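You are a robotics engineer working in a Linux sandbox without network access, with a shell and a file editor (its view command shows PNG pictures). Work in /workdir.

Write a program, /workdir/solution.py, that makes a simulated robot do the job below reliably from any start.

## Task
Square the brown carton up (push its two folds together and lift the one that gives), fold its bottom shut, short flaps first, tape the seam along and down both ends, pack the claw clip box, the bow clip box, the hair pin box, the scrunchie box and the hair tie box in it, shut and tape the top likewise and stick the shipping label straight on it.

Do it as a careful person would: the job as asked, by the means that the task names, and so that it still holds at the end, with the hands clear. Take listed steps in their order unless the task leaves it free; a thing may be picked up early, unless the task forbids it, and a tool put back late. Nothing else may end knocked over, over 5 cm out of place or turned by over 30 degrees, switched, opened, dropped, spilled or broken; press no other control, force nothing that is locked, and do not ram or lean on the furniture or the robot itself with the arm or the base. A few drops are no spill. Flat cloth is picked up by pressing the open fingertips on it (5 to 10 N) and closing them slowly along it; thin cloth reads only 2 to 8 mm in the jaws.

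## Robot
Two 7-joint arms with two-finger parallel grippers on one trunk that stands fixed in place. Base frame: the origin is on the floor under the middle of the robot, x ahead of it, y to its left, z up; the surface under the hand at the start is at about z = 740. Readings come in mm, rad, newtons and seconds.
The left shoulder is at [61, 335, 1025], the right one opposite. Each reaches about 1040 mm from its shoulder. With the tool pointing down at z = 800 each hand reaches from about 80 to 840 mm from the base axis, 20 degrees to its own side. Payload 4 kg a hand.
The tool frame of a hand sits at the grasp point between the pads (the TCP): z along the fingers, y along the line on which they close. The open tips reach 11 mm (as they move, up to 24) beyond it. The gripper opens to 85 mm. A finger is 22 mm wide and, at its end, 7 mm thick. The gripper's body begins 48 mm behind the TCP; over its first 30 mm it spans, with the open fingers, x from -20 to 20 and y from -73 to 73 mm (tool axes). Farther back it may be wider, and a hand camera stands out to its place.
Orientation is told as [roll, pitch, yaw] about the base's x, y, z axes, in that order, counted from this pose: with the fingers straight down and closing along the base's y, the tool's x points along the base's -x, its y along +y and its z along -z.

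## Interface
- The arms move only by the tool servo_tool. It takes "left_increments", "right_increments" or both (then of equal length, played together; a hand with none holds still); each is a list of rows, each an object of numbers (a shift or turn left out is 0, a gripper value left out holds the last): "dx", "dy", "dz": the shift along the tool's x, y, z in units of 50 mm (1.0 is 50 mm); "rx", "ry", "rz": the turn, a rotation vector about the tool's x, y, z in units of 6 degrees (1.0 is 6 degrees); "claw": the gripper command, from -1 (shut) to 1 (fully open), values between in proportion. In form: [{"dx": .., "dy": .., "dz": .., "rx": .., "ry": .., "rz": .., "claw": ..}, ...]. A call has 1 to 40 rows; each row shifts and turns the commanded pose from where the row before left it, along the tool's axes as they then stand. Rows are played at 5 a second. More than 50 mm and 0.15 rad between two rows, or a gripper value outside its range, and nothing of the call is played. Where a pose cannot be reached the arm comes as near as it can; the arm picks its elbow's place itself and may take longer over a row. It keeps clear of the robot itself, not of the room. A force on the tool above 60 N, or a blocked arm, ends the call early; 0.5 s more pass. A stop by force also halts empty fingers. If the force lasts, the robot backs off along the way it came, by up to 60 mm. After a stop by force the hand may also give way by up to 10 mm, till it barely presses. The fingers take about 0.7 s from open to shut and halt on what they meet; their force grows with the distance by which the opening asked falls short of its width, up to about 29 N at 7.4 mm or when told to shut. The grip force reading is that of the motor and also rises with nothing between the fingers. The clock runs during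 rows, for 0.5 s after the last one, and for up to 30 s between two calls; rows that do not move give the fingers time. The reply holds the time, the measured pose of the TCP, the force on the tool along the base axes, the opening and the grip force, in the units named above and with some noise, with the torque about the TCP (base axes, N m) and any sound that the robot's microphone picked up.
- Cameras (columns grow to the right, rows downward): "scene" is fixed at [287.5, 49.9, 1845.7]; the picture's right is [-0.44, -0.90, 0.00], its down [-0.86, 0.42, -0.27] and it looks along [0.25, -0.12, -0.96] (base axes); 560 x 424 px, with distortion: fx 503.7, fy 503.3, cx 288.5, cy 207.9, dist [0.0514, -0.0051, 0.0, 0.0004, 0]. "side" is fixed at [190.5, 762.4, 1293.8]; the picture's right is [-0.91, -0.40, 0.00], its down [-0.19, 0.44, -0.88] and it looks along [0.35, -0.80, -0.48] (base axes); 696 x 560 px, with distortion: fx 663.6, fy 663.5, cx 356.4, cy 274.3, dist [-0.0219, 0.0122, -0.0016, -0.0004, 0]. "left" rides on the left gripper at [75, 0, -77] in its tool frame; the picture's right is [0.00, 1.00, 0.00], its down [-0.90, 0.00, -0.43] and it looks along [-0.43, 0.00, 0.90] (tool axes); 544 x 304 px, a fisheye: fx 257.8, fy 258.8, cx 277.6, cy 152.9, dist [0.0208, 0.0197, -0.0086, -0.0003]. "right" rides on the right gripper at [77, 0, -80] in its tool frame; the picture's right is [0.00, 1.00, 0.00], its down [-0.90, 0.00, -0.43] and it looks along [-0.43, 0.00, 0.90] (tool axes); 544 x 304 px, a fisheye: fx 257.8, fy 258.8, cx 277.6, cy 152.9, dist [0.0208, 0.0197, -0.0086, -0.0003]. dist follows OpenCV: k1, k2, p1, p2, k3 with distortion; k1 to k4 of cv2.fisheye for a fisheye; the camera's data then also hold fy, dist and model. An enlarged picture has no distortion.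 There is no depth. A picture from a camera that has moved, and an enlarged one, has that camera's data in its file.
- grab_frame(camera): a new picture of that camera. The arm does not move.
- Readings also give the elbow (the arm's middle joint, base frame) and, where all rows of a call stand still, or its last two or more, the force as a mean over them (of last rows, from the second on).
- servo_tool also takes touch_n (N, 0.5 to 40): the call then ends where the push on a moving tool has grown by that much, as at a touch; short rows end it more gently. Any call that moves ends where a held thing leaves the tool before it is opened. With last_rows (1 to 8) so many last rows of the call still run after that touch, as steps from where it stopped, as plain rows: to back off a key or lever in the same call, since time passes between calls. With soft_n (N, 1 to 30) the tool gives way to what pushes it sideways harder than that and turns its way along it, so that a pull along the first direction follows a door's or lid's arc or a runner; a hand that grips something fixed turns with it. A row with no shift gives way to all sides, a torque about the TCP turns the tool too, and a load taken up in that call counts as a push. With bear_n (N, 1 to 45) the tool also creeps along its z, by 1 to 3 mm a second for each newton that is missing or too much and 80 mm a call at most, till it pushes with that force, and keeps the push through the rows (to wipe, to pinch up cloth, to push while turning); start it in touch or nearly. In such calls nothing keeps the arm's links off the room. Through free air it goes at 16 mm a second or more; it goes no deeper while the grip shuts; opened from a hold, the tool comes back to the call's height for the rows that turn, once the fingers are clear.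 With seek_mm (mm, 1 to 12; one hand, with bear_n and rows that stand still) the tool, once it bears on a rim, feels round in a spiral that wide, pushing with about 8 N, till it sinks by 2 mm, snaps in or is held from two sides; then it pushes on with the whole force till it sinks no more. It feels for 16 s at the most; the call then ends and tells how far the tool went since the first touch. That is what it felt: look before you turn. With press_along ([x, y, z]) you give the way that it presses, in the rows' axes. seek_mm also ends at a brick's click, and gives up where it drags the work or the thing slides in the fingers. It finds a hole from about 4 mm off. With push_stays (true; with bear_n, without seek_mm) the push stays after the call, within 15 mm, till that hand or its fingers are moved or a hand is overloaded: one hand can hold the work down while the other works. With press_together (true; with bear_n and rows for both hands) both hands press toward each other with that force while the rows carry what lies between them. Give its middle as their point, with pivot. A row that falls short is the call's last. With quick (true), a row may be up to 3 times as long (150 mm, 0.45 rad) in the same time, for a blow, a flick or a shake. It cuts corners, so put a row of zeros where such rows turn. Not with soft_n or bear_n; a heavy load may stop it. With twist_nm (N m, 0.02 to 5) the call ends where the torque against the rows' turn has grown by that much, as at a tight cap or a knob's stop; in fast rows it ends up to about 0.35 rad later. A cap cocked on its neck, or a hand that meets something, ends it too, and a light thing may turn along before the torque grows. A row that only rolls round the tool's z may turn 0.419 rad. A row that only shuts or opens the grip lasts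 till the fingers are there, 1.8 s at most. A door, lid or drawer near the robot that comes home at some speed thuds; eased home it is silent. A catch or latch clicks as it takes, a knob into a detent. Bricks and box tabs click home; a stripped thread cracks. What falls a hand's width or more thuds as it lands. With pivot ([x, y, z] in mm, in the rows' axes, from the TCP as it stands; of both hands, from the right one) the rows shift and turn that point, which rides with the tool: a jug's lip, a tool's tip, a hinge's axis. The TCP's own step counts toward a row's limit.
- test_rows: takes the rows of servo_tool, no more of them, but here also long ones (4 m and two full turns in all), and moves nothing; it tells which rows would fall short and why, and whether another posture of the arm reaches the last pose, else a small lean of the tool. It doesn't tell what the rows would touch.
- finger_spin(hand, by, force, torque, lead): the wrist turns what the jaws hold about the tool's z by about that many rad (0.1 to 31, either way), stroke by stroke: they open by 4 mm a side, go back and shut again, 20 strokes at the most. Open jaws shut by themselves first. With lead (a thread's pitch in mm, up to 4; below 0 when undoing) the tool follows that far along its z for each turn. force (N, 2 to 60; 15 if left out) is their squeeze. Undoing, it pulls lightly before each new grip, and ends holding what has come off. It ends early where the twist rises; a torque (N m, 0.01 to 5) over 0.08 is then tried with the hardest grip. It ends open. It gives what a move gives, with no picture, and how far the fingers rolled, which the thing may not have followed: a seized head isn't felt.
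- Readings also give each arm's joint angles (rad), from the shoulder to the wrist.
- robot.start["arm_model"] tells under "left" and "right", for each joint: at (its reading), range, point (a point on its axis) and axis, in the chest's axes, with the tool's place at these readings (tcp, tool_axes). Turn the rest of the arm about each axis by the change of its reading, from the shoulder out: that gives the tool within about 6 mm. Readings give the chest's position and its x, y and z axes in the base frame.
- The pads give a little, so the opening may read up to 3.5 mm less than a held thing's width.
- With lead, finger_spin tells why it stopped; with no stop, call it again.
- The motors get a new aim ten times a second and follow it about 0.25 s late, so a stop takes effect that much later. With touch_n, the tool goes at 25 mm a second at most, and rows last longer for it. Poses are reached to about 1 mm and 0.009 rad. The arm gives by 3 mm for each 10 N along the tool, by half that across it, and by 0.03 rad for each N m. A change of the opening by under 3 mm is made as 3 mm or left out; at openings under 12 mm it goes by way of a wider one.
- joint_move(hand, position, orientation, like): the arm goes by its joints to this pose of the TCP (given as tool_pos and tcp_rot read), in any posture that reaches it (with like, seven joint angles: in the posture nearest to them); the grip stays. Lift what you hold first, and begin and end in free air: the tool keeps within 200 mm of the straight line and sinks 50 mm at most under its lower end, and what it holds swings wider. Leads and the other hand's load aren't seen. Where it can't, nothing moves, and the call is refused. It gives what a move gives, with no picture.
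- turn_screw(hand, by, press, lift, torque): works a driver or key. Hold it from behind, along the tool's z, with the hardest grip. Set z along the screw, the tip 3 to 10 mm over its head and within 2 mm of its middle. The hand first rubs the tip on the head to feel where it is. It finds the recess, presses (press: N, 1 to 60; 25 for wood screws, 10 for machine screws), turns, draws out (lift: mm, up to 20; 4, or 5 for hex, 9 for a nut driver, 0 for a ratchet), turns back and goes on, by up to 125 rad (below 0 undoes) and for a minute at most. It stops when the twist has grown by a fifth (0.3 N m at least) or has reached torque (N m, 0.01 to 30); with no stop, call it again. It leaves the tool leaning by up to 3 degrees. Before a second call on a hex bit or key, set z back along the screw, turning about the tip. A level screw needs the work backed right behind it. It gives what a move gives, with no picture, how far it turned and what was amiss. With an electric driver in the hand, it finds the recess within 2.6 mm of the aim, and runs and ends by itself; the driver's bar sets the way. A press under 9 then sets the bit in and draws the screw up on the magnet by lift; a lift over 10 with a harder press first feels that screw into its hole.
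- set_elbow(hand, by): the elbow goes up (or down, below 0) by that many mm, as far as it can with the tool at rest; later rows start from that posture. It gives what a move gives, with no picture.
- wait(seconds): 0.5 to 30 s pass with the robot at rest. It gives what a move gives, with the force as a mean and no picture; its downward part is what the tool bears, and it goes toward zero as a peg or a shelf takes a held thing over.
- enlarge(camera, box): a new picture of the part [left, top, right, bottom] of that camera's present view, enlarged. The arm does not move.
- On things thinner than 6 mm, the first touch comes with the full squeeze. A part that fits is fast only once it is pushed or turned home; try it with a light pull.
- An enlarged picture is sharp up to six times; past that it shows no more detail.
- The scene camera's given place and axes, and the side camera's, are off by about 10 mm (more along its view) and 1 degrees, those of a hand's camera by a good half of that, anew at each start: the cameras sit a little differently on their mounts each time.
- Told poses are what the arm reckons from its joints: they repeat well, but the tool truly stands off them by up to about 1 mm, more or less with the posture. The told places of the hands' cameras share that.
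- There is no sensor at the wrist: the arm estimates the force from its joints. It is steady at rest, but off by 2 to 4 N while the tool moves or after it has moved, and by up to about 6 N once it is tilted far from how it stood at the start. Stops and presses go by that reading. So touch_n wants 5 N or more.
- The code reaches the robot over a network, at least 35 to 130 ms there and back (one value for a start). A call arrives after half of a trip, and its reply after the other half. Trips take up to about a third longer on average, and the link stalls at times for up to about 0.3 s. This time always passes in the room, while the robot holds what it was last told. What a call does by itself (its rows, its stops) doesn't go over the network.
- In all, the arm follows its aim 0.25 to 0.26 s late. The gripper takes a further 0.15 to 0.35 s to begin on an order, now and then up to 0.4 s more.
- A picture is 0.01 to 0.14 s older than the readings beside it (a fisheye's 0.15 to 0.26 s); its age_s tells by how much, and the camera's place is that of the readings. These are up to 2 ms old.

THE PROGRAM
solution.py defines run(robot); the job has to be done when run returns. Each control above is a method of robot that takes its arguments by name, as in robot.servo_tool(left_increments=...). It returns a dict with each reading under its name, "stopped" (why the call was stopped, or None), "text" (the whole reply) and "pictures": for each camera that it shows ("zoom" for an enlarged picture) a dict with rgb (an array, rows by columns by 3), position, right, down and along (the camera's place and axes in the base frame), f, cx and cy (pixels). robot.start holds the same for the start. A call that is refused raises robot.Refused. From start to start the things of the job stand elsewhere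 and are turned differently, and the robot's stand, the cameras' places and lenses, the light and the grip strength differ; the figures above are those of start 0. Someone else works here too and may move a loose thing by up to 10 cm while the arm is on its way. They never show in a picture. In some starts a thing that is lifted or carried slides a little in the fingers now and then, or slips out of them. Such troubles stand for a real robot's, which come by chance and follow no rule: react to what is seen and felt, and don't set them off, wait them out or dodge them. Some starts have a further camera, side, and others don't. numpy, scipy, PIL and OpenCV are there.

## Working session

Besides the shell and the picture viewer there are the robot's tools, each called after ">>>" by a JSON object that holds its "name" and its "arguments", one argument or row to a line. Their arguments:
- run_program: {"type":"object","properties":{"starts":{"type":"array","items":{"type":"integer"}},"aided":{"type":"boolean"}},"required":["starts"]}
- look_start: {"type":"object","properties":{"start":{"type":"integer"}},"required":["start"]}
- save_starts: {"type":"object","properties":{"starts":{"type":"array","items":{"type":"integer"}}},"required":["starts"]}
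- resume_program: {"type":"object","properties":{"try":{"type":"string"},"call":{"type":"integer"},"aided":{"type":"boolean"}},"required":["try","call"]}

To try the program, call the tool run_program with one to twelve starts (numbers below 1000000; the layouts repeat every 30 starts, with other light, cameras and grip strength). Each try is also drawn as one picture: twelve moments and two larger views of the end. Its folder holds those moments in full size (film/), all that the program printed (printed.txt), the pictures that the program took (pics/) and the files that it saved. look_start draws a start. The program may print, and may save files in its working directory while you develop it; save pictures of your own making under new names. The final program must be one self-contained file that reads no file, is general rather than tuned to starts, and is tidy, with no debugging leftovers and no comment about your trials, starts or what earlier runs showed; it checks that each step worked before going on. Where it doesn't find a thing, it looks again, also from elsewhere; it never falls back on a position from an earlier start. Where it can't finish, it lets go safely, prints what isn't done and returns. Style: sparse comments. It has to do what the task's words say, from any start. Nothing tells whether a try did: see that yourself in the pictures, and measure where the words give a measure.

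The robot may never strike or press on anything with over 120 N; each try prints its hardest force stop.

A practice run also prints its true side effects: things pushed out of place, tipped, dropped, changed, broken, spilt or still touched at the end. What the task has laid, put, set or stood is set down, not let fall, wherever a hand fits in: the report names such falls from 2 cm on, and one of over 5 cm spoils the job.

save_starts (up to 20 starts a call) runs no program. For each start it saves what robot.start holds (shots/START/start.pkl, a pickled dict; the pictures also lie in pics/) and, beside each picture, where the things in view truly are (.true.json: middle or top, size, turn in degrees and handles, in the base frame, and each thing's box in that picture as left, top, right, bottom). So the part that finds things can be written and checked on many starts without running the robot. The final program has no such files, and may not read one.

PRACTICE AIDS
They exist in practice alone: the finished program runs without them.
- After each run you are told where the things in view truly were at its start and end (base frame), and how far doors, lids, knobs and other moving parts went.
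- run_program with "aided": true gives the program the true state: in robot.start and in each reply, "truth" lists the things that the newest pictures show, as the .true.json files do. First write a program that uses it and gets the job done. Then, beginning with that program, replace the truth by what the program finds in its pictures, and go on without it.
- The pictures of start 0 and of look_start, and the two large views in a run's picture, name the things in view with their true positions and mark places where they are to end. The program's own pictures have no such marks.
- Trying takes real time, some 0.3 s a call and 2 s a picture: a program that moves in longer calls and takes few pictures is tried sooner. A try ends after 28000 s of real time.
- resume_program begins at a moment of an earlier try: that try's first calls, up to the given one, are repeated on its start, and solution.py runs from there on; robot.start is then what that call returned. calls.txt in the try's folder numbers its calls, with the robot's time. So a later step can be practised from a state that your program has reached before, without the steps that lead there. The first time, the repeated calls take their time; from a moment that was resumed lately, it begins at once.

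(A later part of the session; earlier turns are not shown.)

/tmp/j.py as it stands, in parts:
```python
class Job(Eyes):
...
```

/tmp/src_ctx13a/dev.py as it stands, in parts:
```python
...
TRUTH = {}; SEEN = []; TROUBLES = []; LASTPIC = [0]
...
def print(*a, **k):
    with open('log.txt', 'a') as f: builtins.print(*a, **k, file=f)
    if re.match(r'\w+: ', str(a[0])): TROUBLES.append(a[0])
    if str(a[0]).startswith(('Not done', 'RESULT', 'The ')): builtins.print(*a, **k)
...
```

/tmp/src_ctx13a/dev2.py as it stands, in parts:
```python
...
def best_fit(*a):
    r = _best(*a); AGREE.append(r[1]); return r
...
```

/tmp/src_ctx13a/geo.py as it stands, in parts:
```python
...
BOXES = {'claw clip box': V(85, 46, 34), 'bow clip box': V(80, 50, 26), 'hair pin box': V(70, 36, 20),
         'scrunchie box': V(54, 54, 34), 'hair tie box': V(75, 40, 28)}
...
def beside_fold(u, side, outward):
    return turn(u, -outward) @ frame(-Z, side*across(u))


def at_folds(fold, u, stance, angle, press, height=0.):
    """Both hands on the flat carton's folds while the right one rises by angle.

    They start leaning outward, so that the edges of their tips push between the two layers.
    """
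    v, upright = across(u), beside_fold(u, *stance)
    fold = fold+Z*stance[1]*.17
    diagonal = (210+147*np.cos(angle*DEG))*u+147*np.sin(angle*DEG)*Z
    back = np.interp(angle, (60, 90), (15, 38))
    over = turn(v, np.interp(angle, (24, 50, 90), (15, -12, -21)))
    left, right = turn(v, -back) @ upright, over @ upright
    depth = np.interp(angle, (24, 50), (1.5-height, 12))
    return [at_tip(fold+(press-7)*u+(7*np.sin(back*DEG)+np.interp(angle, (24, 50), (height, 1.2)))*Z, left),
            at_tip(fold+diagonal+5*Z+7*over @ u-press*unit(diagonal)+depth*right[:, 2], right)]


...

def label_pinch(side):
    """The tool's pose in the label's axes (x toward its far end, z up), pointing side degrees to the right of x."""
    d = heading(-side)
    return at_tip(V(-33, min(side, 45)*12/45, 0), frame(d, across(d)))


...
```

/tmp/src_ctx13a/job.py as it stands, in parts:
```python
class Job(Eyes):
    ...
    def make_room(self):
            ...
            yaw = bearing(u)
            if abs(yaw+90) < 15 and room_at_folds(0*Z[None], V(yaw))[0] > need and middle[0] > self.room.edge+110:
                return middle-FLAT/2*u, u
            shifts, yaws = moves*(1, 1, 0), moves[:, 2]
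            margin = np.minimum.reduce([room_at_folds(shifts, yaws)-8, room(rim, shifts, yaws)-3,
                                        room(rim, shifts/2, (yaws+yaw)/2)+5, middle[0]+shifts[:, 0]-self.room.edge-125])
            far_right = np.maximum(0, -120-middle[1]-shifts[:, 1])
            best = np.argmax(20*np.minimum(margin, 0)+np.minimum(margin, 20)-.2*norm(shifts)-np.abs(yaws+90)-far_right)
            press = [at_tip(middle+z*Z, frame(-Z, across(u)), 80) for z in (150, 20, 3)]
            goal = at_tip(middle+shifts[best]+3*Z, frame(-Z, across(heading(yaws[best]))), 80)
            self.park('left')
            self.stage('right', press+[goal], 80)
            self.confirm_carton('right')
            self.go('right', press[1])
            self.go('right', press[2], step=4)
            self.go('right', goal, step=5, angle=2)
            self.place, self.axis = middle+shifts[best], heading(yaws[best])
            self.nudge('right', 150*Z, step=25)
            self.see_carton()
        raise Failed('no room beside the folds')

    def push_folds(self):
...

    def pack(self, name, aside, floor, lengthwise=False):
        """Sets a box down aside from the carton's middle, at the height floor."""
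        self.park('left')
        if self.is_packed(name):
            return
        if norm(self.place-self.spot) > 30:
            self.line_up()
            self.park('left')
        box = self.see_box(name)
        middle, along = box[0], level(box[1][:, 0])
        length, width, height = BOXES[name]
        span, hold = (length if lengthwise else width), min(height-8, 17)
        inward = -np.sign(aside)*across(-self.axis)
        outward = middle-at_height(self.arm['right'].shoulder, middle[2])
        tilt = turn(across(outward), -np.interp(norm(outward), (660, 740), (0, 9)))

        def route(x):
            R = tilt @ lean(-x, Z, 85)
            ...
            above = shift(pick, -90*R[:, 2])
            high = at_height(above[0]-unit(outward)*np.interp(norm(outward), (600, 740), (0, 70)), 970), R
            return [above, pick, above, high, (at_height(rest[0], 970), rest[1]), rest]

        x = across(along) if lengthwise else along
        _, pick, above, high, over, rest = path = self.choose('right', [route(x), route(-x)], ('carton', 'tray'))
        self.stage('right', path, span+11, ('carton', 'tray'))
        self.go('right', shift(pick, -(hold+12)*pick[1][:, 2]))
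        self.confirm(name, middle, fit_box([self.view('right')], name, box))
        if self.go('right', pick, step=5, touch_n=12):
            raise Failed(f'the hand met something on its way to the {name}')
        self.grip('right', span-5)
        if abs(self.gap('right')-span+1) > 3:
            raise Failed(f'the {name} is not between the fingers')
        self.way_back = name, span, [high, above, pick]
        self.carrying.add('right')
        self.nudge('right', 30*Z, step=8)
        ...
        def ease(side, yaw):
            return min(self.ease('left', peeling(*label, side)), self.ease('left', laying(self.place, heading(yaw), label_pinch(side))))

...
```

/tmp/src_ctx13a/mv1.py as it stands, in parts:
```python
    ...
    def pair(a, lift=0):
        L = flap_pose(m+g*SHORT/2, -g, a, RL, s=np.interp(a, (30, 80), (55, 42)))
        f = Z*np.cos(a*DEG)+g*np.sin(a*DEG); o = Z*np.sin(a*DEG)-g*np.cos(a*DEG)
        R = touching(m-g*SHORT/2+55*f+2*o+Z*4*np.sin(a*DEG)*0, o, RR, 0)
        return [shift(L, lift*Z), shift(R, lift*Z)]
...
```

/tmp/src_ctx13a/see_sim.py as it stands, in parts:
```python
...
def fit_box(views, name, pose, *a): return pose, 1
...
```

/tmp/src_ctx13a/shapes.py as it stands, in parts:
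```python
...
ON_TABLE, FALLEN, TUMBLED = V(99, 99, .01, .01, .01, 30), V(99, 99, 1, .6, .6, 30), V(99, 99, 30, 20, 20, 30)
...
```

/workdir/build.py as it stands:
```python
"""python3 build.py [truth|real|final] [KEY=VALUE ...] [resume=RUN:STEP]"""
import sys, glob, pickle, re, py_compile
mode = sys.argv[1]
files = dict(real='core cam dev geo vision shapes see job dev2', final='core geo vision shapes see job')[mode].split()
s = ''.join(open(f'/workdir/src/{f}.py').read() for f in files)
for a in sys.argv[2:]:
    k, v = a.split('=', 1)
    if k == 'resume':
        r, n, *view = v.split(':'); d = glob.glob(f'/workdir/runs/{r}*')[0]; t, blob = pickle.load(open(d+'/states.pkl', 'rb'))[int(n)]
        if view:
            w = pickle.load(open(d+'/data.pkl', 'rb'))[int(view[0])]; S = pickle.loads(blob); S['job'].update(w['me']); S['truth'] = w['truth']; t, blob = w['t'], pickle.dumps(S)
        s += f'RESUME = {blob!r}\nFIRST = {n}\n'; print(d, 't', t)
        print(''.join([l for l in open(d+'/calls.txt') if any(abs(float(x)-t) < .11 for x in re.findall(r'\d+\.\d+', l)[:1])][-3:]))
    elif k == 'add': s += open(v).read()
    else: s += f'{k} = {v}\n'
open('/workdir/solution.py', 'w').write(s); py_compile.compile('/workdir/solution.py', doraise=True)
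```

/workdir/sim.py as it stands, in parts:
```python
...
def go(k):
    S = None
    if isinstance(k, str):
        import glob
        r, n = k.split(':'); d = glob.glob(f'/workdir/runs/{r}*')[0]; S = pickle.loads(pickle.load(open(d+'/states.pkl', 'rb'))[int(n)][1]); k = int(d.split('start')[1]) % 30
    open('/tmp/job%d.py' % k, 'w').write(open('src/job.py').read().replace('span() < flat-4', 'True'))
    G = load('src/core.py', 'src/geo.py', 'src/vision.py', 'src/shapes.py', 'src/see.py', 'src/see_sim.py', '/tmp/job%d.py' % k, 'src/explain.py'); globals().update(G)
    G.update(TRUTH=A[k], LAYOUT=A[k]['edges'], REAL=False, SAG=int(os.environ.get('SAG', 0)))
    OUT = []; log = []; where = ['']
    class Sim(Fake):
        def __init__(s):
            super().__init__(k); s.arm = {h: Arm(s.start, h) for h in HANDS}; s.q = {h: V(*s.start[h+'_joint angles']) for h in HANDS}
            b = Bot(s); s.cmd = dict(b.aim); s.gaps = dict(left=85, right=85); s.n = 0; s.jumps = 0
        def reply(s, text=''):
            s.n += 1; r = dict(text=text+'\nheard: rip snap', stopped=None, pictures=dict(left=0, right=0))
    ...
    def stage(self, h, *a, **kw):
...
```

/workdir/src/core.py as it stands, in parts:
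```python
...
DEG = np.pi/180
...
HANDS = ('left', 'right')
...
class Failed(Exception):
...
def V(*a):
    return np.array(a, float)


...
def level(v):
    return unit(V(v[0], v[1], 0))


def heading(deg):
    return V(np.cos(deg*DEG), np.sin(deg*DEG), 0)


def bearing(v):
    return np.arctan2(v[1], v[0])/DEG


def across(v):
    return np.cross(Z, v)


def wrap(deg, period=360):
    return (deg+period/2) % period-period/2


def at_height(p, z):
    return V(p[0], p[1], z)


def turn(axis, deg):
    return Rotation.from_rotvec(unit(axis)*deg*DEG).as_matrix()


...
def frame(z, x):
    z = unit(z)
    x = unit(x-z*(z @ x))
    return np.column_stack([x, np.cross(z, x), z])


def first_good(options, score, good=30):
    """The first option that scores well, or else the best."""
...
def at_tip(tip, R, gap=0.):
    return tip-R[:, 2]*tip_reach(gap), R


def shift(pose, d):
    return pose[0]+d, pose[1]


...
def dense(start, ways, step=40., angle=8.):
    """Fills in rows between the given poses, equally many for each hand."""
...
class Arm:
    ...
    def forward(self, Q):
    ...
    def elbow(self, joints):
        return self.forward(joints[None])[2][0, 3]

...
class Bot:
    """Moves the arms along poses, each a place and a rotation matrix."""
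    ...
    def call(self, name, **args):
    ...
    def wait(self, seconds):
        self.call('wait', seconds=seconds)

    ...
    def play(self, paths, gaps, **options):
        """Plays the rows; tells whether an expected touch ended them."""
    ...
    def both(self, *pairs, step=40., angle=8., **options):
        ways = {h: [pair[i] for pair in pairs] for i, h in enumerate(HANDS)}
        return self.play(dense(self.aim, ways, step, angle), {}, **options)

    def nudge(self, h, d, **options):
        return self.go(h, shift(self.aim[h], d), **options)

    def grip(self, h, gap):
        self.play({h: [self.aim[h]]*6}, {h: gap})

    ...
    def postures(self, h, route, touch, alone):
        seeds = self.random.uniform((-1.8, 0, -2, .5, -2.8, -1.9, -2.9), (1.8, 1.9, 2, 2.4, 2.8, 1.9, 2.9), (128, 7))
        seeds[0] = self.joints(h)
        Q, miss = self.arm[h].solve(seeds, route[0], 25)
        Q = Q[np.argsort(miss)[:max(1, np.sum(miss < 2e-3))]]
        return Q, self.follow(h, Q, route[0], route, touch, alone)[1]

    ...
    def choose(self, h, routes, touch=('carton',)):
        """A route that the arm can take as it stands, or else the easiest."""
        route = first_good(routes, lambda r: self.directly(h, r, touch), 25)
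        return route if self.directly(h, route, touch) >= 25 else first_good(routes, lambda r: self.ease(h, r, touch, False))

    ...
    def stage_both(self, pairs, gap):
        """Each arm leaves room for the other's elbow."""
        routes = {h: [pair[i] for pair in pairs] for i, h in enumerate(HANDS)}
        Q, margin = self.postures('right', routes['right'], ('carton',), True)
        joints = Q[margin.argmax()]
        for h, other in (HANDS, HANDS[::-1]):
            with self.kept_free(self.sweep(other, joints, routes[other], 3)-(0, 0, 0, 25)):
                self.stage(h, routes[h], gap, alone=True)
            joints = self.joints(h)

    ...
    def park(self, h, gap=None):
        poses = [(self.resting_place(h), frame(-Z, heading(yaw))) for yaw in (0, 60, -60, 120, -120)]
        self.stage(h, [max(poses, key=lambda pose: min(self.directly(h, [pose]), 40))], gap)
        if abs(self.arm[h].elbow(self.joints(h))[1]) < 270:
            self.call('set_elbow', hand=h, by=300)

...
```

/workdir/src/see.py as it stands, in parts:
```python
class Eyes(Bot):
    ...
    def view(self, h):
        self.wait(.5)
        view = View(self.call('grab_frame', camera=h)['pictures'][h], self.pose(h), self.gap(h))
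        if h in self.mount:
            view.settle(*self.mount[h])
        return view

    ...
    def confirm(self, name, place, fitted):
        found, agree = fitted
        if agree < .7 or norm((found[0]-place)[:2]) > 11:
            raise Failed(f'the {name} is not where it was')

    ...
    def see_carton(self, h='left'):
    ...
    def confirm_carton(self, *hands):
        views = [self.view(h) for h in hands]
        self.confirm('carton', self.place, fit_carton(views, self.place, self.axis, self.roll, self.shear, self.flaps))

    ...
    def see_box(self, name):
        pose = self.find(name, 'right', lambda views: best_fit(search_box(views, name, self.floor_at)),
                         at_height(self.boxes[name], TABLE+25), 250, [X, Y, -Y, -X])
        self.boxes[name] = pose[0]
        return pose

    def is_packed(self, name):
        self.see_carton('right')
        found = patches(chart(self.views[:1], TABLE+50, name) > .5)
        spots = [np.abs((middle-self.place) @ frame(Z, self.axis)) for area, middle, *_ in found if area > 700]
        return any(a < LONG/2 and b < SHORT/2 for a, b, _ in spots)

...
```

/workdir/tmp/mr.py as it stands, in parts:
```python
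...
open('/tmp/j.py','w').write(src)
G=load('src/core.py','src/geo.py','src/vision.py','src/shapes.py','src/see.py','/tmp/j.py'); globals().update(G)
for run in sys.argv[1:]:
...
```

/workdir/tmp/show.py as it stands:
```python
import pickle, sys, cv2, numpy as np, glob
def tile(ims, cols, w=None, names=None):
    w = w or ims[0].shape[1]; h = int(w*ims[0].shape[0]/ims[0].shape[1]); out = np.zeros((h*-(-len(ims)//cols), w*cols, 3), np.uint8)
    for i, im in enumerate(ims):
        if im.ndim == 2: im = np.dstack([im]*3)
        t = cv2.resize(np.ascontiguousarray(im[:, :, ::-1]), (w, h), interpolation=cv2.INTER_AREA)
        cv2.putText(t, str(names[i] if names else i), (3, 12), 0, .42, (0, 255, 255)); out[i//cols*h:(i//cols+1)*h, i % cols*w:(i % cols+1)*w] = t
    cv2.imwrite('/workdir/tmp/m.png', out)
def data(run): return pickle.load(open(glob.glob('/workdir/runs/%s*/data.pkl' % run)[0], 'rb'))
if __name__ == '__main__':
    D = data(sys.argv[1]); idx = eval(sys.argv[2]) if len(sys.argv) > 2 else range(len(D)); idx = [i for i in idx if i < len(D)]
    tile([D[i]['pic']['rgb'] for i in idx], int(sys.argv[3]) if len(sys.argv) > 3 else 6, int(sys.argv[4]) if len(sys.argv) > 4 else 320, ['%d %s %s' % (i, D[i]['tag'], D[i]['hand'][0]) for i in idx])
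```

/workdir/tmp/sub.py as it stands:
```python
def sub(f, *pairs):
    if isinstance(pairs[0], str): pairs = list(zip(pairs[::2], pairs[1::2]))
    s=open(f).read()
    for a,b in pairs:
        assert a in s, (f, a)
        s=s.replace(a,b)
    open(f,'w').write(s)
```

View /workdir/tmp/m.png

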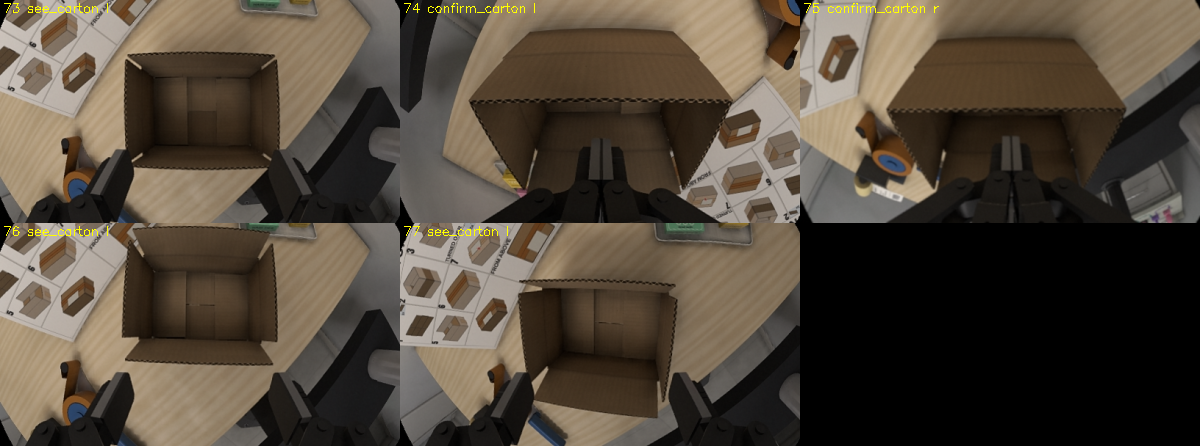

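```bash
cd /workdir && cat > tmp/e.py <<'EOF'
from sub import sub
sub('src/job.py', """            press = [at_tip(middle+z*Z, frame(-Z, across(u)), 80) for z in (150, 20, 3)]
            goal = at_tip(middle+shifts[best]+3*Z, frame(-Z, across(heading(yaws[best]))), 80)
            self.park('left')
            self.stage('right', press+[goal], 80)
            self.confirm_carton('right')
            self.go('right', press[1])
            self.go('right', press[2], step=4)
            self.go('right', goal, step=5, angle=2)
            self.place, self.axis = middle+shifts[best], heading(yaws[best])
            self.nudge('right', 150*Z, step=25)
            self.see_carton()
        raise Failed('no room beside the folds')
""", """            self.slide_carton(middle+shifts[best], yaws[best])
            self.see_carton()
        raise Failed('no room beside the folds')

    def slide_carton(self, place, yaw):
        start, end = (self.place, bearing(self.axis)), (place, yaw)
        routes = [first_good([sliding(start, end, reach, side) for side in (1, -1)], lambda route: self.ease(h, route))
                  for h, reach in zip(HANDS, (-120, 120))]
        pairs = list(zip(*routes))
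        self.stage_both(pairs, 0)
        self.confirm_carton(*HANDS)
        self.both(pairs[1])
        self.place, self.axis = place, heading(yaw)
        self.both(*pairs[2:-1], step=4)
        self.both(pairs[-1], step=25)
""")
sub('src/geo.py', '''def at_folds(''', '''def sliding(start, end, reach, side):
    """One hand's poses that press on the flat carton and take it from one place and yaw to another."""

    def pose(k, height):
        u = heading(start[1]+k*wrap(end[1]-start[1]))
        return at_tip(start[0]+k*(end[0]-start[0])+reach*u+height*Z, beside_fold(u, side, 0))

    return [pose(0, 150), pose(0, 20), *[pose(k, 3) for k in np.linspace(0, 1, 7)], pose(1, 150)]


def at_folds(''')
EOF
python3 tmp/e.py; cat exp/h4.py; time HOOK=exp/h4.py python3 sim.py 2>&1 | cut -c1-260
```

```text
_m = Job.make_room
def m2(self):
    a = '%s%.0f' % (self.place[:2].astype(int), bearing(self.axis))
    try: return _m(self)
    finally: OUT.append('%s>%s%.0f' % (a, self.place[:2].astype(int), bearing(self.axis)))
Job.make_room = m2
Job.steps = (lambda f: lambda self: f(self)[:2])(Job.steps)
0 ok [518 -88]-103>[ 464 -106]-94 
1 ok [401 -85]-76>[ 389 -115]-82 slide_carton0:l:-4:[-5 space/ball4 @10/14]
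2 ok [ 391 -112]-131>[397 -34]-82 
3 ok [ 466 -128]-96>[ 490 -110]-78 
4 ok [515 -72]-103>[ 479 -120]-90 
5 ok [530 -46]-95>[530 -46]-95 
6 ok [495 -62]-62>[471 -98]-90 
7 ok [461 -25]-96>[461 -25]-96 
8 ok [527  30]-104>[479   6]-78 
9 ok [486 -69]-91>[414 -69]-90 
10 ok [459 -27]-99>[411 -81]-90 
11 ok [597  68]-88>[561   8]-90 
12 ok [ 551 -122]-82>[ 533 -122]-78 
13 ok [429 -58]-98>[429 -58]-98 
14 ok [464   3]-123>[452 -38]-90 
15 ok [ 430 -172]-100>[ 394 -124]-86 
16 ok [536  17]-81>[446 -24]-90 
17 ok [477 -61]-84>[453 -85]-90 
18 ok [570  21]-127>[498 -32]-90 
19 ok [620 -73]-74>[ 602 -121]-90 
20 ok [ 596 -184]-93>[ 566 -124]-90 
21 ok [483 -83]-58>[495 -65]-90 
22 ok [525 -96]-88>[459 -66]-90 
23 ok [489 -95]-98>[ 477 -125]-90 
24 ok [451  20]-109>[451  14]-90 
25 ok [ 573 -130]-62>[ 555 -172]-82 
26 ok [ 565 -112]-87>[ 523 -118]-78 
27 ok [ 408 -145]-80>[ 402 -163]-78 make_room/slide_carton0:l:X:[-16 space/ball3 @8/14]
28 ok [436   7]-111>[412  13]-90 
29 ok [580 -86]-81>[580 -86]-81 
real	2m58.648s
user	5m42.076s
sys	0m1.101s
```

```bash
cd /workdir && sed -i 's/zip(HANDS, (-120, 120))/zip(HANDS, (-155, 130))/' src/job.py && HOOK=exp/h4.py python3 sim.py 1 27 15 25 2 3 4 20 23 12 2>&1 | cut -c1-260
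```

```text
1 ok [401 -85]-76>[ 389 -115]-82 
27 ok [ 408 -145]-80>[ 402 -163]-78 make_room/slide_carton0:l:X:[-23 space/ball4 @11/14]
15 ok [ 430 -172]-100>[ 394 -124]-86 
25 ok [ 573 -130]-62>[ 555 -172]-82 
2 ok [ 391 -112]-131>[397 -34]-82 
3 ok [ 466 -128]-96>[ 490 -110]-78 
4 ok [515 -72]-103>[ 479 -120]-90 
20 ok [ 596 -184]-93>[ 566 -124]-90 
23 ok [489 -95]-98>[ 477 -125]-90 
12 ok [ 551 -122]-82>[ 533 -122]-78 
```

```bash
cd /workdir && sed -i 's/zip(HANDS, (-155, 130))/zip(HANDS, (-155, 155))/' src/job.py && cat > exp/h9.py <<'EOF'
exec(open('exp/h4.py').read())
import os
J.random = np.random.default_rng(int(os.environ.get('SEED', 0)))
_sb = Bot.stage_both
def sb(self, pairs, gap):
    routes = {h: [pair[i] for pair in pairs] for i, h in enumerate(HANDS)}
    Q, m = self.postures('right', routes['right'], ('carton',), True)
    E = self.arm['right'].forward(Q)[2][:, 3]; o = np.argsort(-m)[:60:10]
    OUT.append('\n  '+' '.join('%d:%d,%d' % (m[i], *E[i, :2]) for i in o))
    _sb(self, pairs, gap)
Bot.stage_both = sb
EOF
for s in 0 1; do SEED=$s HOOK=exp/h9.py python3 sim.py 27 1 2>&1 | cut -c1-260; done
```

```text
27 ok 
  52:281,-24 52:203,-153 52:221,-454 50:193,-218 43:306,-584 41:196,-343 [ 408 -145]-80>[ 402 -163]-78 
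  23:308,-253 23:271,-324 23:261,-347 23:209,-557 23:223,-464 3:430,-161 slide_carton/sb0:l:X:[-27 space/ball6 @0/14]
1 ok 
  52:237,5 52:183,-149 52:217,-15 47:240,-408 40:217,-352 38:209,-327 [401 -85]-76>[ 389 -115]-82 
  23:234,-314 23:224,-345 23:197,-506 23:201,-458 18:277,-216 0:407,-116 sb0:l:-7:[-8 space/ball4 @10/14]
27 ok 
  52:286,-22 52:282,-23 52:205,-145 52:241,-502 50:193,-221 45:319,-18 [ 408 -145]-80>[ 402 -163]-78 
  23:292,-281 23:287,-290 23:325,-228 23:209,-550 23:229,-442 5:284,-297 slide_carton/sb0:l:X:[-32 space/ball6 @0/14]
1 ok 
  52:251,12 52:260,-444 52:234,2 50:249,-426 45:235,-397 41:321,-519 [401 -85]-76>[ 389 -115]-82 
  23:239,-300 23:377,-115 23:216,-377 23:203,-445 16:284,-204 0:197,-533 slide_carton/sb0:l:X:[-11 space/ball4 @10/14]
```

```bash
cd /workdir && cat > tmp/e.py <<'EOF'
from sub import sub
sub('src/core.py', """        joints = Q[margin.argmax()]
""", """        inward = V(*[self.arm['right'].elbow(joints)[1]+330 for joints in Q])
        joints = Q[np.argmax(np.minimum(margin, 30)-.03*np.abs(inward))]
""")
sub('src/job.py', "(-155, 155)", "(-150, 130)")
EOF
python3 tmp/e.py; (python3 sim.py > tmp/sim_all.txt 2>&1 &) ; sleep 575; cut -c1-300 tmp/sim_all.txt
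```

```text
 0 ok calls 515 jumps 91 spot [490. -70.] 48 
 1 ok calls 554 jumps 104 spot [ 470. -110.] 60 
 2 ok calls 566 jumps 115 spot [470. -90.] 60 
 3 ok calls 558 jumps 111 spot [ 480. -110.] 56 
 4 ok calls 535 jumps 96 spot [ 490. -110.] 56 
 5 ok calls 527 jumps 95 spot [490. -20.] 48 
 6 ok calls 561 jumps 117 spot [480. -50.] 48 
 7 ok calls 539 jumps 104 spot [500.   0.] 44 
 8 ok calls 562 jumps 117 spot [490.  10.] 40 
 9 ok calls 561 jumps 114 spot [490. -50.] 48 
10 ok calls 539 jumps 96 spot [490. -60.] 52 
11 ok calls 560 jumps 119 spot [520.  10.] 44 MISS:park90:r:0.008:[]:[]:[ 0.  -0.2 -0.6  2.3  0.4  0.4 -1.8]:[-140. -156.  268.]
12 ok calls 554 jumps 109 spot [ 510. -120.] 56 
13 ok calls 542 jumps 111 spot [480. -40.] 48 
14 ok calls 564 jumps 117 spot [500. -30.] 44 
15 ok calls 586 jumps 129 spot [ 480. -120.] 60 
```

```bash
cd /workdir && grep -n -B6 -A26 "^tape_seam: stopped" runs/075_start118/log.txt | cut -c1-150; sleep 420; tail -n +17 tmp/sim_all.txt | cut -c1-300
```

```text
87-    jm l [414. 314. 912.] [-1.   0.4 -1.3  2.2  0.9  0.7 -1. ]
88-    confirm tape gun [2,-2,0] 0.96
89-take_gun t=594 l[-1,-1,-4] r[-1,-1,-1] fbf=48 lbf=94 lw=87 rbf=90 | c[439,40,861] y-131 t90
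90-    OTHER POSTURE left [-1.   0.3 -1.4  2.   0.7  0.9 -0.4] [-1.1  0.3 -1.8  1.8  1.1  1.   0. ]
91-    jm l [ 551.  271. 1177.] [-1.1  0.3 -1.8  1.8  1.1  1.   0. ]
92-run_tape t=597 l[-1,0,2] r[0,-1,-1] bbf=50 fbf=48 lbf=94 lw=87 rbf=90 | c[439,40,861] y-131 t90
93:tape_seam: stopped (left hand): the held thing left the tool; the commanded pose is now the measured one
94-    see_carton @45 roll 90 [495,-15] yaw -131 shear 87 flaps [90,90,48,50] err [0,-2] 0.2 true 87 [94,90,48,50] [98]
95-    see_gun @46+2 [386,145,769] up [0,0,10] err [-1,-2,0] 0.4 tilt 0 [99,96]
96-    confirm tape gun [1,0,0] 0.94
97-take_gun t=635 l[-1,0,-4] r[0,0,0] bbf=50 fbf=48 lbf=94 lw=87 rbf=90 | c[439,40,861] y-131 t90
98-    jm l [ 555.  201. 1084.] [-0.1  0.4 -1.   1.7  1.1  1.2 -1.1]
99-    jm l [ 641.  260. 1261.] [-0.3  0.4 -1.2  1.5  1.6  1.4 -0.4]
100-    jm l [ 639.  378. 1449.] [-0.5  0.5 -1.5  1.3  2.   1.6  0.3]
101-    jm l [ 557.   91. 1315.] [-0.3  0.5 -1.8  1.6  1.7  1.6  1.1]
102-    jm l [ 312.  -55. 1223.] [-0.1  0.6 -2.2  1.8  1.4  1.5  1.8]
103-    see_grip @49 38.2 [-191.2   30.     9.5] gap 22.0 true 37.3 191.8 9.9 []
104-    jm r [ 529. -134. 1134.] [ 0.5  0.4  0.2  1.1 -0.1  1.5  0.1]
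105-    jm r [ 535.   31. 1070.] [ 0.6  0.8 -0.2  0.7  0.2  1.7  0.1]
106-    confirm carton [0,1,0] 0.98
107-hold_seam t=668 l[-1,-3,-3] r[-1,1,11] bbf=90 bw=93 fbf=90 lbf=94 lw=87 rbf=90 | c[439,40,861] y-131 t90
108-    see_grip @51 38.3 [-191.2   30.     9.2] gap 22.0 true 37.3 191.9 9.7 []
109-      go [-2,1,4] [-3,-1,6] [1,0,8] 4 False
110-      go [3,4,0] [2,0,-2] [-2,0,10] 14 False
111-      go [1,3,-1] [-1,-1,-4] [-2,0,10] 14 False
112-      go [-1,3,-2] [-1,-1,-7] [-2,0,10] 14 False
113-      go [0,3,-1] [1,-2,-6] [-2,0,10] 14 True
114-run_tape t=730 l[1,0,-3] r[1,2,-1] bbf=90 bw=92 fbf=90 lbf=94 lw=88 rbf=90 rw=88 | c[440,40,861] y-131 t90
115-    jm l [ 555.  142. 1248.] [-1.   0.7 -2.   1.6  0.9  0.9  2.1]
116-    jm l [ 611.  339. 1388.] [-1.5  0.6 -1.9  1.5  0.3  0.5  1.9]
117-    jm l [ 528.  283. 1121.] [-1.7  0.1 -1.7  1.8 -0.2  0.7  1.3]
118-    REFUSED joint_move left it found no way there; nothing moved [410. 314. 962.] [-1.8 -0.5 -1.4  2.1 -0.7  0.9  0.8] from [ 527.  283. 1122.] [-
119-    jm l [ 466.  295. 1025.] [-1.8 -0.2 -1.6  2.  -0.5  0.8  1.1]
16 ok calls 529 jumps 97 spot [490. -10.] 48 
17 ok calls 556 jumps 115 spot [480. -40.] 52 
18 ok calls 535 jumps 100 spot [500. -30.] 44 
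19 ok calls 563 jumps 113 spot [500. -90.] 52 
20 ok calls 545 jumps 110 spot [520. -90.] 52 
21 ok calls 531 jumps 104 spot [490. -40.] 56 
22 ok calls 538 jumps 99 spot [480. -90.] 52 
23 ok calls 551 jumps 112 spot [ 480. -130.] 60 
24 ok calls 538 jumps 96 spot [490.  20.] 44 
25 ok calls 559 jumps 103 spot [ 480. -160.] 60 
26 ok calls 555 jumps 116 spot [ 500. -120.] 56 
27 ok calls 532 jumps 87 spot [ 470. -160.] 60 hold_seam90:r:5:[9 space/ball0 @2/7]
28 ok calls 544 jumps 103 spot [490.   0.] 52 
29 ok calls 551 jumps 114 spot [500. -70.] 48 
```

```bash
cd /workdir && grep -B3 -H "^[a-z_]*: stopped.*left the tool" runs/*/log.txt | cut -c6-170 | grep -v "^--" | tail -40; grep -H "see_grip" runs/07[05]*/log.txt | awk '{print $1,$4,$5,$7,$8}' | sed 's/runs.//;s/.log.txt//' | awk '{a[$1]=a[$1]" | "$2" "$3" "$4} END{for(k in a) print k, a[k]}' | sort | cut -c1-170
```

```text
075_start118/log.txt-    OTHER POSTURE left [-1.   0.3 -1.4  2.   0.7  0.9 -0.4] [-1.1  0.3 -1.8  1.8  1.1  1.   0. ]
075_start118/log.txt-    jm l [ 551.  271. 1177.] [-1.1  0.3 -1.8  1.8  1.1  1.   0. ]
075_start118/log.txt-run_tape t=597 l[-1,0,2] r[0,-1,-1] bbf=50 fbf=48 lbf=94 lw=87 rbf=90 | c[439,40,861] y-131 t90
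075_start118/log.txt:tape_seam: stopped (left hand): the held thing left the tool; the commanded pose is now the measured one
070_start89:  | 37.0 [-192. 7.7] | 36.7 [-192.3 8.4] | 37.7 [-191.5 6.2] | 37.6 [-191.5 6.5]
070_start90:  | 39.2 [-192.2 4.3] | 39.1 [-192.4 4.5] | 39.3 [-193. 4.] | 39.3 [-193. 4.3]
070_start91:  | 37.2 [-193.3 10. | 37.2 [-193.4 10.3] | 37.9 [-192.5 7.9] | 38.0 [-192.5 8.2]
070_start93:  | 36.4 [-193.2 6.5] | 36.3 [-193.3 6.6] | 37.5 [-190.5 6.6] | 37.7 [-190.6 6.5]
070_start94:  | 33.6 [-189.7 15.6] | 33.3 [-189.7 16.2] | 33.9 [-188.9 13.4] | 33.6 [-189. 13.8]
070_start95:  | 42.1 [-192.5 5.2] | 42.3 [-192.5 5.1] | 45.7 [-193.7 -2.5] | 45.8 [-193.7 -2.7]
070_start96:  | 38.2 [-189.3 3.7] | 38.2 [-189.4 4. | 38.1 [-189.4 2.8] | 38.1 [-189.5 3.
070_start97:  | 39.2 [-193.4 1.7] | 39.1 [-193.6 2.1] | 45.2 [-195.3 -1.4] | 45.3 [-195.2 -1.3]
075_start118:  | 38.2 [-191.2 9.5] | 38.3 [-191.2 9.2] | 39.4 [-194.1 8.9] | 39.5 [-194.2 8.6]
075_start121:  | 37.9 [-193.7 4.5] | 37.4 [-194. 5.3] | 38.1 [-193.2 4.1] | 37.6 [-193.5 5.2]
075_start126:  | 37.1 [-193.5 7.1] | 37.2 [-193.6 6.9] | 37.0 [-194.5 8.2] | 36.9 [-194.5 8.4]
075_start131:  | 38.7 [-189.5 2.9] | 38.8 [-189.5 2.6] | 37.8 [-189.5 8. | 37.9 [-189.5 7.9]
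075_start134:  | 39.6 [-194.1 -1.5] | 39.7 [-194.1 -1.6] | 38.4 [-191.3 0.4] | 37.7 [-191.8 1.4]
075_start135:  | 38.1 [-191.9 4.8] | 38.0 [-191.8 4.8] | 39.9 [-193.1 9.4] | 40.2 [-193. 8.6]
075_start67:  | 42.5 [-192.2 5.2] | 42.9 [-192. 4.7] | 45.0 [-191.2 2.6] | 45.3 [-191.3 2.2]
075_start98:  | 37.0 [-190.3 9.8] | 36.7 [-190.4 10.4] | 36.9 [-191.7 8. | 36.9 [-191.8 8.2]
075_start99:  | 45.8 [-195.5 -2. | 46.3 [-195.2 -2.9] | 43.1 [-194.4 2.1] | 43.5 [-194.7 1.
```

```bash
cd /workdir && awk '$2>583 && $2<600' runs/075_start118/calls.txt | tr '\n' ';'; cat > exp/w.py <<'EOF'

def run(robot):
    for k in range(8):
        r = robot.wait(seconds=1)
        builtins.print('t', r['t'], r['left_finger_gap'], r['left_grip_force'], r['left_wrist_force'][2], [l[:80] for l in r['text'].split('\n') if 'heard' in l or 'left the' in l])
EOF
python3 build.py real add=exp/w.py
```

```text
304 584.4 s servo_tool;305 588.5 s servo_tool;306 591.2 s servo_tool;307 594.1 s servo_tool;308 594.9 s servo_tool;309 597.4 s joint_move;310 599.0 s wait;
```

```bash
cd /workdir && cat > exp/w.py <<'EOF'

def run(robot):
    def show(r): builtins.print('t', r['t'], r['left_tool_pos'], r['left_finger_gap'], r['left_grip_force'], r['left_wrist_force'][2], [l[:60] for l in r['text'].split('\n') if 'heard' in l or 'left the' in l])
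    show(robot.start)
    show(robot.wait(seconds=6))
    b = Job(robot); b.carrying.add('left')
    try:
        for d in (100*Z, 100*Z, 100*X, -100*X):
            b.nudge('left', d, step=10); show(b.last)
    except Failed: show(b.last)
EOF
python3 build.py real add=exp/w.py
```

```text
(no output)
```

>>> {"name": "resume_program", "arguments": {
  "try": "075_start118",
  "call": 308,
  "aided": true
}}

```text
start 118: the program ran to its end; ended at 603 s after 2 calls; force stops 0; side effects: none; picture: runs/078_start118/film.png
truly, at the start (base frame, mm): brown carton middle [463.0, 78.0, 742.0], turned -111.0 degrees; claw clip box middle [361.0, -255.0, 761.0], turned 10.0 degrees; brown carton inside top [426.0, 92.0, 818.0], turned -111.0 degrees; bow clip box middle [458.0, -243.0, 757.0], turned 5.0 degrees; hair pin box middle [366.0, -323.0, 754.0], turned 6.0 degrees; scrunchie box middle [479.0, -345.0, 761.0], turned 12.0 degrees; hair tie box middle [377.0, -386.0, 758.0], turned 9.0 degrees; shipping label middle [486.0, 503.0, 815.0], turned -102.0 degrees; brown carton left wall middle [473.0, 106.0, 748.0], turned to 2.0 degrees (shut 90.0, open 0.0); brown carton left bottom flap middle [399.0, 134.0, 748.0], turned to 0.0 degrees (shut 90.0, open 0.0); white order tray middle [418.0, -314.0, 747.0], turned 8.0 degrees; brown carton front bottom flap middle [384.0, 108.0, 742.0], turned to 0.0 degrees (shut 90.0, open 0.0); brown carton left top flap middle [548.0, 78.0, 748.0], turned to 0.0 degrees (shut 90.0, open 0.0); brown carton front top flap middle [541.0, 48.0, 742.0], turned to 0.0 degrees (shut 90.0, open 0.0); brown carton back wall middle [410.0, -62.0, 751.0], turned to 178.0 degrees (shut 90.0, open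 0.0); brown carton back bottom flap middle [331.0, -33.0, 751.0], turned to 0.0 degrees (shut 90.0, open 0.0)
truly, at the end (base frame, mm): brown carton middle [439.0, 40.0, 861.0], turned -131.0 degrees; claw clip box middle [361.0, -255.0, 761.0], turned 10.0 degrees; brown carton inside top [497.0, -11.0, 901.0], turned -131.0 degrees; bow clip box middle [458.0, -243.0, 757.0], turned 5.0 degrees; hair pin box middle [366.0, -323.0, 754.0], turned 6.0 degrees; scrunchie box middle [479.0, -345.0, 761.0], turned 12.0 degrees; hair tie box middle [377.0, -386.0, 758.0], turned 9.0 degrees; shipping label middle [486.0, 503.0, 815.0], turned -102.0 degrees; blue tape gun middle [410.0, 286.0, 770.0], turned -10.0 degrees; brown carton front bottom flap middle [461.0, 21.0, 932.0], turned to 48.5 degrees (shut 90.0, open 0.0); label feeder middle [520.0, 496.0, 793.0], turned -102.0 degrees; brown carton left bottom flap middle [539.0, 40.0, 900.0], turned to 94.4 degrees (shut 90.0, open 0.0); brown carton left wall middle [565.0, 67.0, 861.0], turned to 87.4 degrees (shut 90.0, open 0.0); brown carton right bottom flap middle [451.0, -66.0, 904.0], turned to 89.5 degrees (shut 90.0, open 0.0); brown carton right wall middle [425.0, -94.0, 861.0], turned to 87.4 degrees (shut 90.0, open 0.0); brown carton back bottom flap middle [529.0, -47.0, 931.0], turned to 50.5 degrees (shut 90.0, open 0.0)
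truly, parts that move: brown carton left wall turns from 90 (shut) to 0 (open) degrees: 2 at the start, 2 to 90.7 on the way, 87.4 at the end; brown carton left bottom flap turns from 90 (shut) to 0 (open) degrees: 0 at the start, 0 to 155.6 on the way, 94.4 at the end; brown carton front bottom flap turns from 90 (shut) to 0 (open) degrees: 0 at the start, 0 to 84.5 on the way, 48.5 at the end; brown carton left top flap turns from 90 (shut) to 0 (open) degrees: 0 at the start, 0 to 0 on the way, -0 at the end; brown carton front top flap turns from 90 (shut) to 0 (open) degrees: 0 at the start, 0 to 1.4 on the way, 0.8 at the end; brown carton back wall turns from 90 (shut) to 0 (open) degrees: 178 at the start, 47.7 to 178 on the way, 92.6 at the end; brown carton back bottom flap turns from 90 (shut) to 0 (open) degrees: 0 at the start, 0 to 87.6 on the way, 50.5 at the end; brown carton back top flap turns from 90 (shut) to 0 (open) degrees: 0 at the start, -0.3 to 0 on the way, -0.3 at the end
t 594.9 [414.1, 314.7, 962.7] 22.0 20.0 -2.9 []
t 601.5 [414.1, 314.7, 962.6] 22.0 19.6 -3.0 []
t 603.1 [413.7, 314.8, 1022.6] 0.0 16.2 0.5 ['stopped in row 7 (left hand): the held thing left the tool; ']
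```

```bash
cd /workdir && cat > tmp/e.py <<'EOF'
from sub import sub
sub('src/job.py', """        box = self.see_box(name)
        middle, along =""", """        box = self.lay_flat(name)
        middle, along =""",
"""    def pack(self, name""", """    def lay_flat(self, name):
        \"\"\"Leans a box that has landed on its side so far that it topples; tells where the box lies.\"\"\"
        size = BOXES[name]
        for _ in range(3):
            box = self.see_box(name)
            if abs(box[1][2, 2]) > .7:
                return box
            path = self.choose('right', [toppling(box, size, way, side) for way in (1, -1) for side in (1, -1)], ())
            self.stage('right', path, size[2]+16, ())
            if self.go('right', path[1], step=6, touch_n=12):
                raise Failed(f'the hand met something on its way to the {name}')
            self.grip('right', size[2]-5)
            self.go('right', *path[2:-2], step=5)
            self.grip('right', size[2]+8)
            self.go('right', *path[-2:], step=8)
        raise Failed(f'the {name} does not lie flat')

    def pack(self, name""")
sub('src/geo.py', '''def label_pinch(''', '''def toppling(box, size, way, side):
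    (middle, axes), thickness = box, size[2]
    n, tall = way*level(axes[:, 2]), np.abs(axes[2]) @ size
    pick = at_tip(middle+(tall/2-13)*Z, frame(-Z, side*across(n)), thickness)
    edge = middle+n*thickness/2-(tall/2-2)*Z
    turns = [turn(across(n), angle) for angle in np.linspace(0, np.arctan(thickness/tall)/DEG+11, 4)]
    leant = [(edge+T @ (pick[0]-edge), T @ pick[1]) for T in turns]
    out = shift(leant[-1], -35*leant[-1][1][:, 2])
    return [shift(pick, 80*Z), *leant, out, shift(out, 70*Z)]


def label_pinch(''')
EOF
python3 tmp/e.py; cat > exp/drop.py <<'EOF'

_go2 = Bot.go
DROPPED = set()
def _drop_go(self, h, *poses, **k):
    f = sys._getframe(1)
    if f.f_code.co_name == 'pack' and len(poses) == 3 and f.f_locals['name'] not in DROPPED:
        name = f.f_locals['name']; DROPPED.add(name); frac, roll = FRAC[len(DROPPED)-1]
        if frac:
            path = dense(self.aim, {h: poses}, 25, 8)[h]; n = int(len(path)*frac)
            self.play({h: path[:n]}, {})
            if roll:
                p, R = self.aim[h]; q = (at_height(p, 880), R @ turn(Y if roll > 0 else X, abs(roll)))
                self.carrying.clear(); self.stage(h, self.choose(h, [[q], [(q[0], R @ turn(Y if roll > 0 else X, -abs(roll)))]]))
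            self.carrying.clear()
            self.play({h: (path[n:n+3] if not roll else [self.aim[h]]*4) or [self.aim[h]]}, {h: 85}); self.grip(h, 0)
            self.call('grab_frame', camera='scene'); t = TRUTH[name]; print('    DROPPED', name, t['centre'], 'tilt', t['tilt'])
            raise Failed('test drop')
    return _go2(self, h, *poses, **k)
Bot.go = _drop_go
EOF
python3 build.py real resume=075_start131:8 LAST=15 add=exp/drop.py "FRAC=[(.55,0),(.6,-75),(.6,80),(.55,-80),(.45,0)]"
```

```text
/workdir/runs/075_start131 t 975.0
479 975.0 s wait
480 975.1 s grab_frame
```

>>> {"name": "resume_program", "arguments": {
  "try": "075_start131",
  "call": 480,
  "aided": true
}}

```text
start 131: the program ran to its end; ended at 1194 s after 146 calls; force stops 0; side effects: ct claw was dropped, not set down; picture: runs/079_start131/film.png
truly, at the start (base frame, mm): brown carton middle [595.0, 143.0, 742.0], turned -88.0 degrees; claw clip box middle [673.0, -412.0, 761.0], turned 175.0 degrees; brown carton inside top [555.0, 141.0, 818.0], turned -88.0 degrees; bow clip box middle [576.0, -398.0, 757.0], turned 170.0 degrees; hair pin box middle [686.0, -345.0, 754.0], turned 171.0 degrees; scrunchie box middle [583.0, -294.0, 761.0], turned 177.0 degrees; hair tie box middle [691.0, -281.0, 758.0], turned 174.0 degrees; shipping label middle [651.0, 509.0, 815.0], turned -104.0 degrees; brown carton left bottom flap middle [514.0, 170.0, 748.0], turned to 0.0 degrees (shut 90.0, open 0.0); brown carton front bottom flap middle [511.0, 140.0, 742.0], turned to 0.0 degrees (shut 90.0, open 0.0); brown carton left wall middle [594.0, 173.0, 748.0], turned to 2.0 degrees (shut 90.0, open 0.0); blue tape gun middle [616.0, 334.0, 769.0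], turned -1.0 degrees; brown carton left top flap middle [674.0, 175.0, 748.0], turned to 0.0 degrees (shut 90.0, open 0.0); brown carton front top flap middle [679.0, 145.0, 742.0], turned to 0.0 degrees (shut 90.0, open 0.0); brown carton right bottom flap middle [520.0, -40.0, 744.0], turned to -0.0 degrees (shut 90.0, open 0.0); brown carton back bottom flap middle [515.0, -10.0, 751.0], turned to 0.0 degrees (shut 90.0, open 0.0)
truly, at the end (base frame, mm): brown carton middle [577.0, -46.0, 787.0], turned -137.0 degrees; claw clip box middle [604.0, -190.0, 764.0], turned -127.0 degrees; brown carton inside top [525.0, 10.0, 748.0], turned -137.0 degrees; bow clip box middle [576.0, -398.0, 757.0], turned 170.0 degrees; hair pin box middle [686.0, -345.0, 754.0], turned 171.0 degrees; scrunchie box middle [583.0, -294.0, 761.0], turned 177.0 degrees; hair tie box middle [691.0, -281.0, 758.0], turned 174.0 degrees; shipping label middle [651.0, 509.0, 815.0], turned -104.0 degrees; brown carton back top flap middle [457.0, 74.0, 868.0], turned to -25.3 degrees (shut 90.0, open 0.0); brown carton right top flap middle [445.0, -65.0, 867.0], turned to -0.0 degrees (shut 90.0, open 0.0); brown carton left top flap middle [601.0, 81.0, 867.0], turned to -0.0 degrees (shut 90.0, open 0.0); brown carton front top flap middle [591.0, -61.0, 865.0], turned to -32.9 degrees (shut 90.0, open 0.0); blue tape gun middle [610.0, 331.0, 769.0], turned -1.0 degrees; brown carton right wall middle [444.0, -65.0, 787.0], turned to 87.5 degrees (shut 90.0, open 0.0); white order tray middle [634.0, -341.0, 747.0], turned 173.0 degrees; brown carton back wall middle [468.0, 62.0, 787.0], turned to 92.5 degrees (shut 90.0, open 0.0)
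truly, parts that move: brown carton left bottom flap turns from 90 (shut) to 0 (open) degrees: 0 at the start, 0 to 146.3 on the way, 89.9 at the end; brown carton front bottom flap turns from 90 (shut) to 0 (open) degrees: 0 at the start, 0 to 90.3 on the way, 90.2 at the end; brown carton left wall turns from 90 (shut) to 0 (open) degrees: 2 at the start, 2 to 132.1 on the way, 87.5 at the end; brown carton left top flap turns from 90 (shut) to 0 (open) degrees: 0 at the start, 0 to 0 on the way, -0 at the end; brown carton front top flap turns from 90 (shut) to 0 (open) degrees: 0 at the start, -62.3 to 1.4 on the way, -32.9 at the end; brown carton right bottom flap turns from 90 (shut) to 0 (open) degrees: -0 at the start, -0 to 158.1 on the way, 92.9 at the end; brown carton back bottom flap turns from 90 (shut) to 0 (open) degrees: 0 at the start, 0 to 90.3 on the way, 90.2 at the end; brown carton back wall turns from 90 (shut) to 0 (open) degrees: 178 at the start, 47.9 to 178 on the way, 92.5 at the end
Not done: pack the claw clip box, pack the bow clip box, pack the hair pin box, pack the scrunchie box, pack the hair tie box, fold the short top flaps, fold the long top flaps
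RESULT 176 s real, 7 troubles: pack: test drop; pack: the claw clip box is not where it was; pack: the claw clip box is not where it was; pack: the claw clip box is not where it was
```

```bash
cd /workdir && grep -v "jm " runs/079_start131/log.txt | head -24 | cut -c1-150; python3 tmp/show.py 079_start131 "[4,5,6,7]" 2 500
```

```text
#8 pack the claw clip box t=976
    set_elbow
    see_carton @0 roll 270 [523,7] yaw -137 shear 88 flaps [0,0,-34,-24] err [0,-1] -0.1 true 88 [0,0,-33,-25] [94]
    see_box @1 [674,-414,761] up [0,0,10] err [1,-2,0] 0 tilt 0 [98]
    set_elbow
    confirm claw clip box [0,0,0] 0.98
    NOTE heard: thud t=1008
    DROPPED claw clip box [604.0, -190.0, 764.0] tilt 9
pack t=1010 l[1,-1,2] r[-1,1,-2] btf=-25 fbf=90 ftf=-33 rbf=93 rw=88 | c[577,-46,787] y-137 t90
pack: test drop
    set_elbow
    see_carton @3 roll 270 [523,7] yaw -137 shear 88 flaps [0,0,-34,-24] err [0,-1] -0.1 true 88 [0,0,-33,-25] [94]
    see_box @4 [604,-190,757] up [0,0,10] err [0,0,-7] -0 tilt 9 [96]
    confirm claw clip box [-6,-10,0] 0.84
pack t=1036 l[3,-2,0] r[-1,1,-1] bbf=90 fbf=90 ftf=-33 lbf=90 rbf=93 rw=88 | c[577,-46,787] y-137 t90
pack: the claw clip box is not where it was
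    see_carton @6 roll 270 [523,8] yaw -137 shear 87 flaps [0,0,-34,-24] err [0,0] -0.1 true 88 [0,0,-33,-25] [92]
    see_box @7 [604,-190,757] up [0,0,10] err [0,0,-7] -0 tilt 9 [98]
    confirm claw clip box [-6,-9,0] 0.84
pack t=1064 l[1,-2,0] r[-1,1,0] bbf=90 fbf=90 ftf=-33 lbf=90 rbf=93 rw=88 | c[577,-46,787] y-137 t90
pack: the claw clip box is not where it was
    see_carton @9 roll 270 [523,7] yaw -137 shear 88 flaps [0,1,-34,-24] err [0,-1] -0.1 true 88 [0,0,-33,-25] [93]
    see_box @10 [604,-190,757] up [0,0,10] err [0,0,-7] 0 tilt 9 [98]
    confirm claw clip box [-6,-9,0] 0.83
```

View /workdir/tmp/m.png

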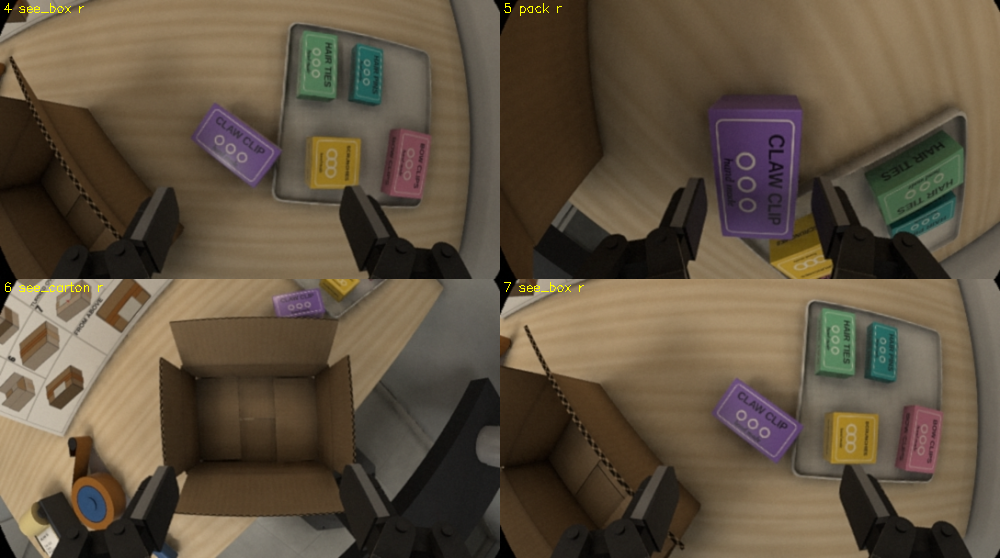

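```bash
cd /workdir && cat > tmp/e.py <<'EOF'
from sub import sub
sub('src/job.py', "self.confirm(name, middle, fit_box([self.view('right')], name, box))", "self.confirm_box(name, box)")
sub('src/see.py', '''    def is_packed(''', '''    def confirm_box(self, name, box):
        """A fallen box may rest on the tray's rim, which it takes two views to tell."""
        views = [self.view('right'), self.views[0]]
        self.confirm(name, box[0], best_fit(fit_box(views[:n], name, box, spread) for n, spread in ((1, ON_TABLE), (2, TUMBLED))))

    def is_packed(''')
EOF
python3 tmp/e.py; python3 build.py real resume=075_start131:8 LAST=15 add=exp/drop.py "FRAC=[(.55,0),(.6,-75),(.6,80),(.55,-80),(.45,0)]"
```

```text
/workdir/runs/075_start131 t 975.0
479 975.0 s wait
480 975.1 s grab_frame
```

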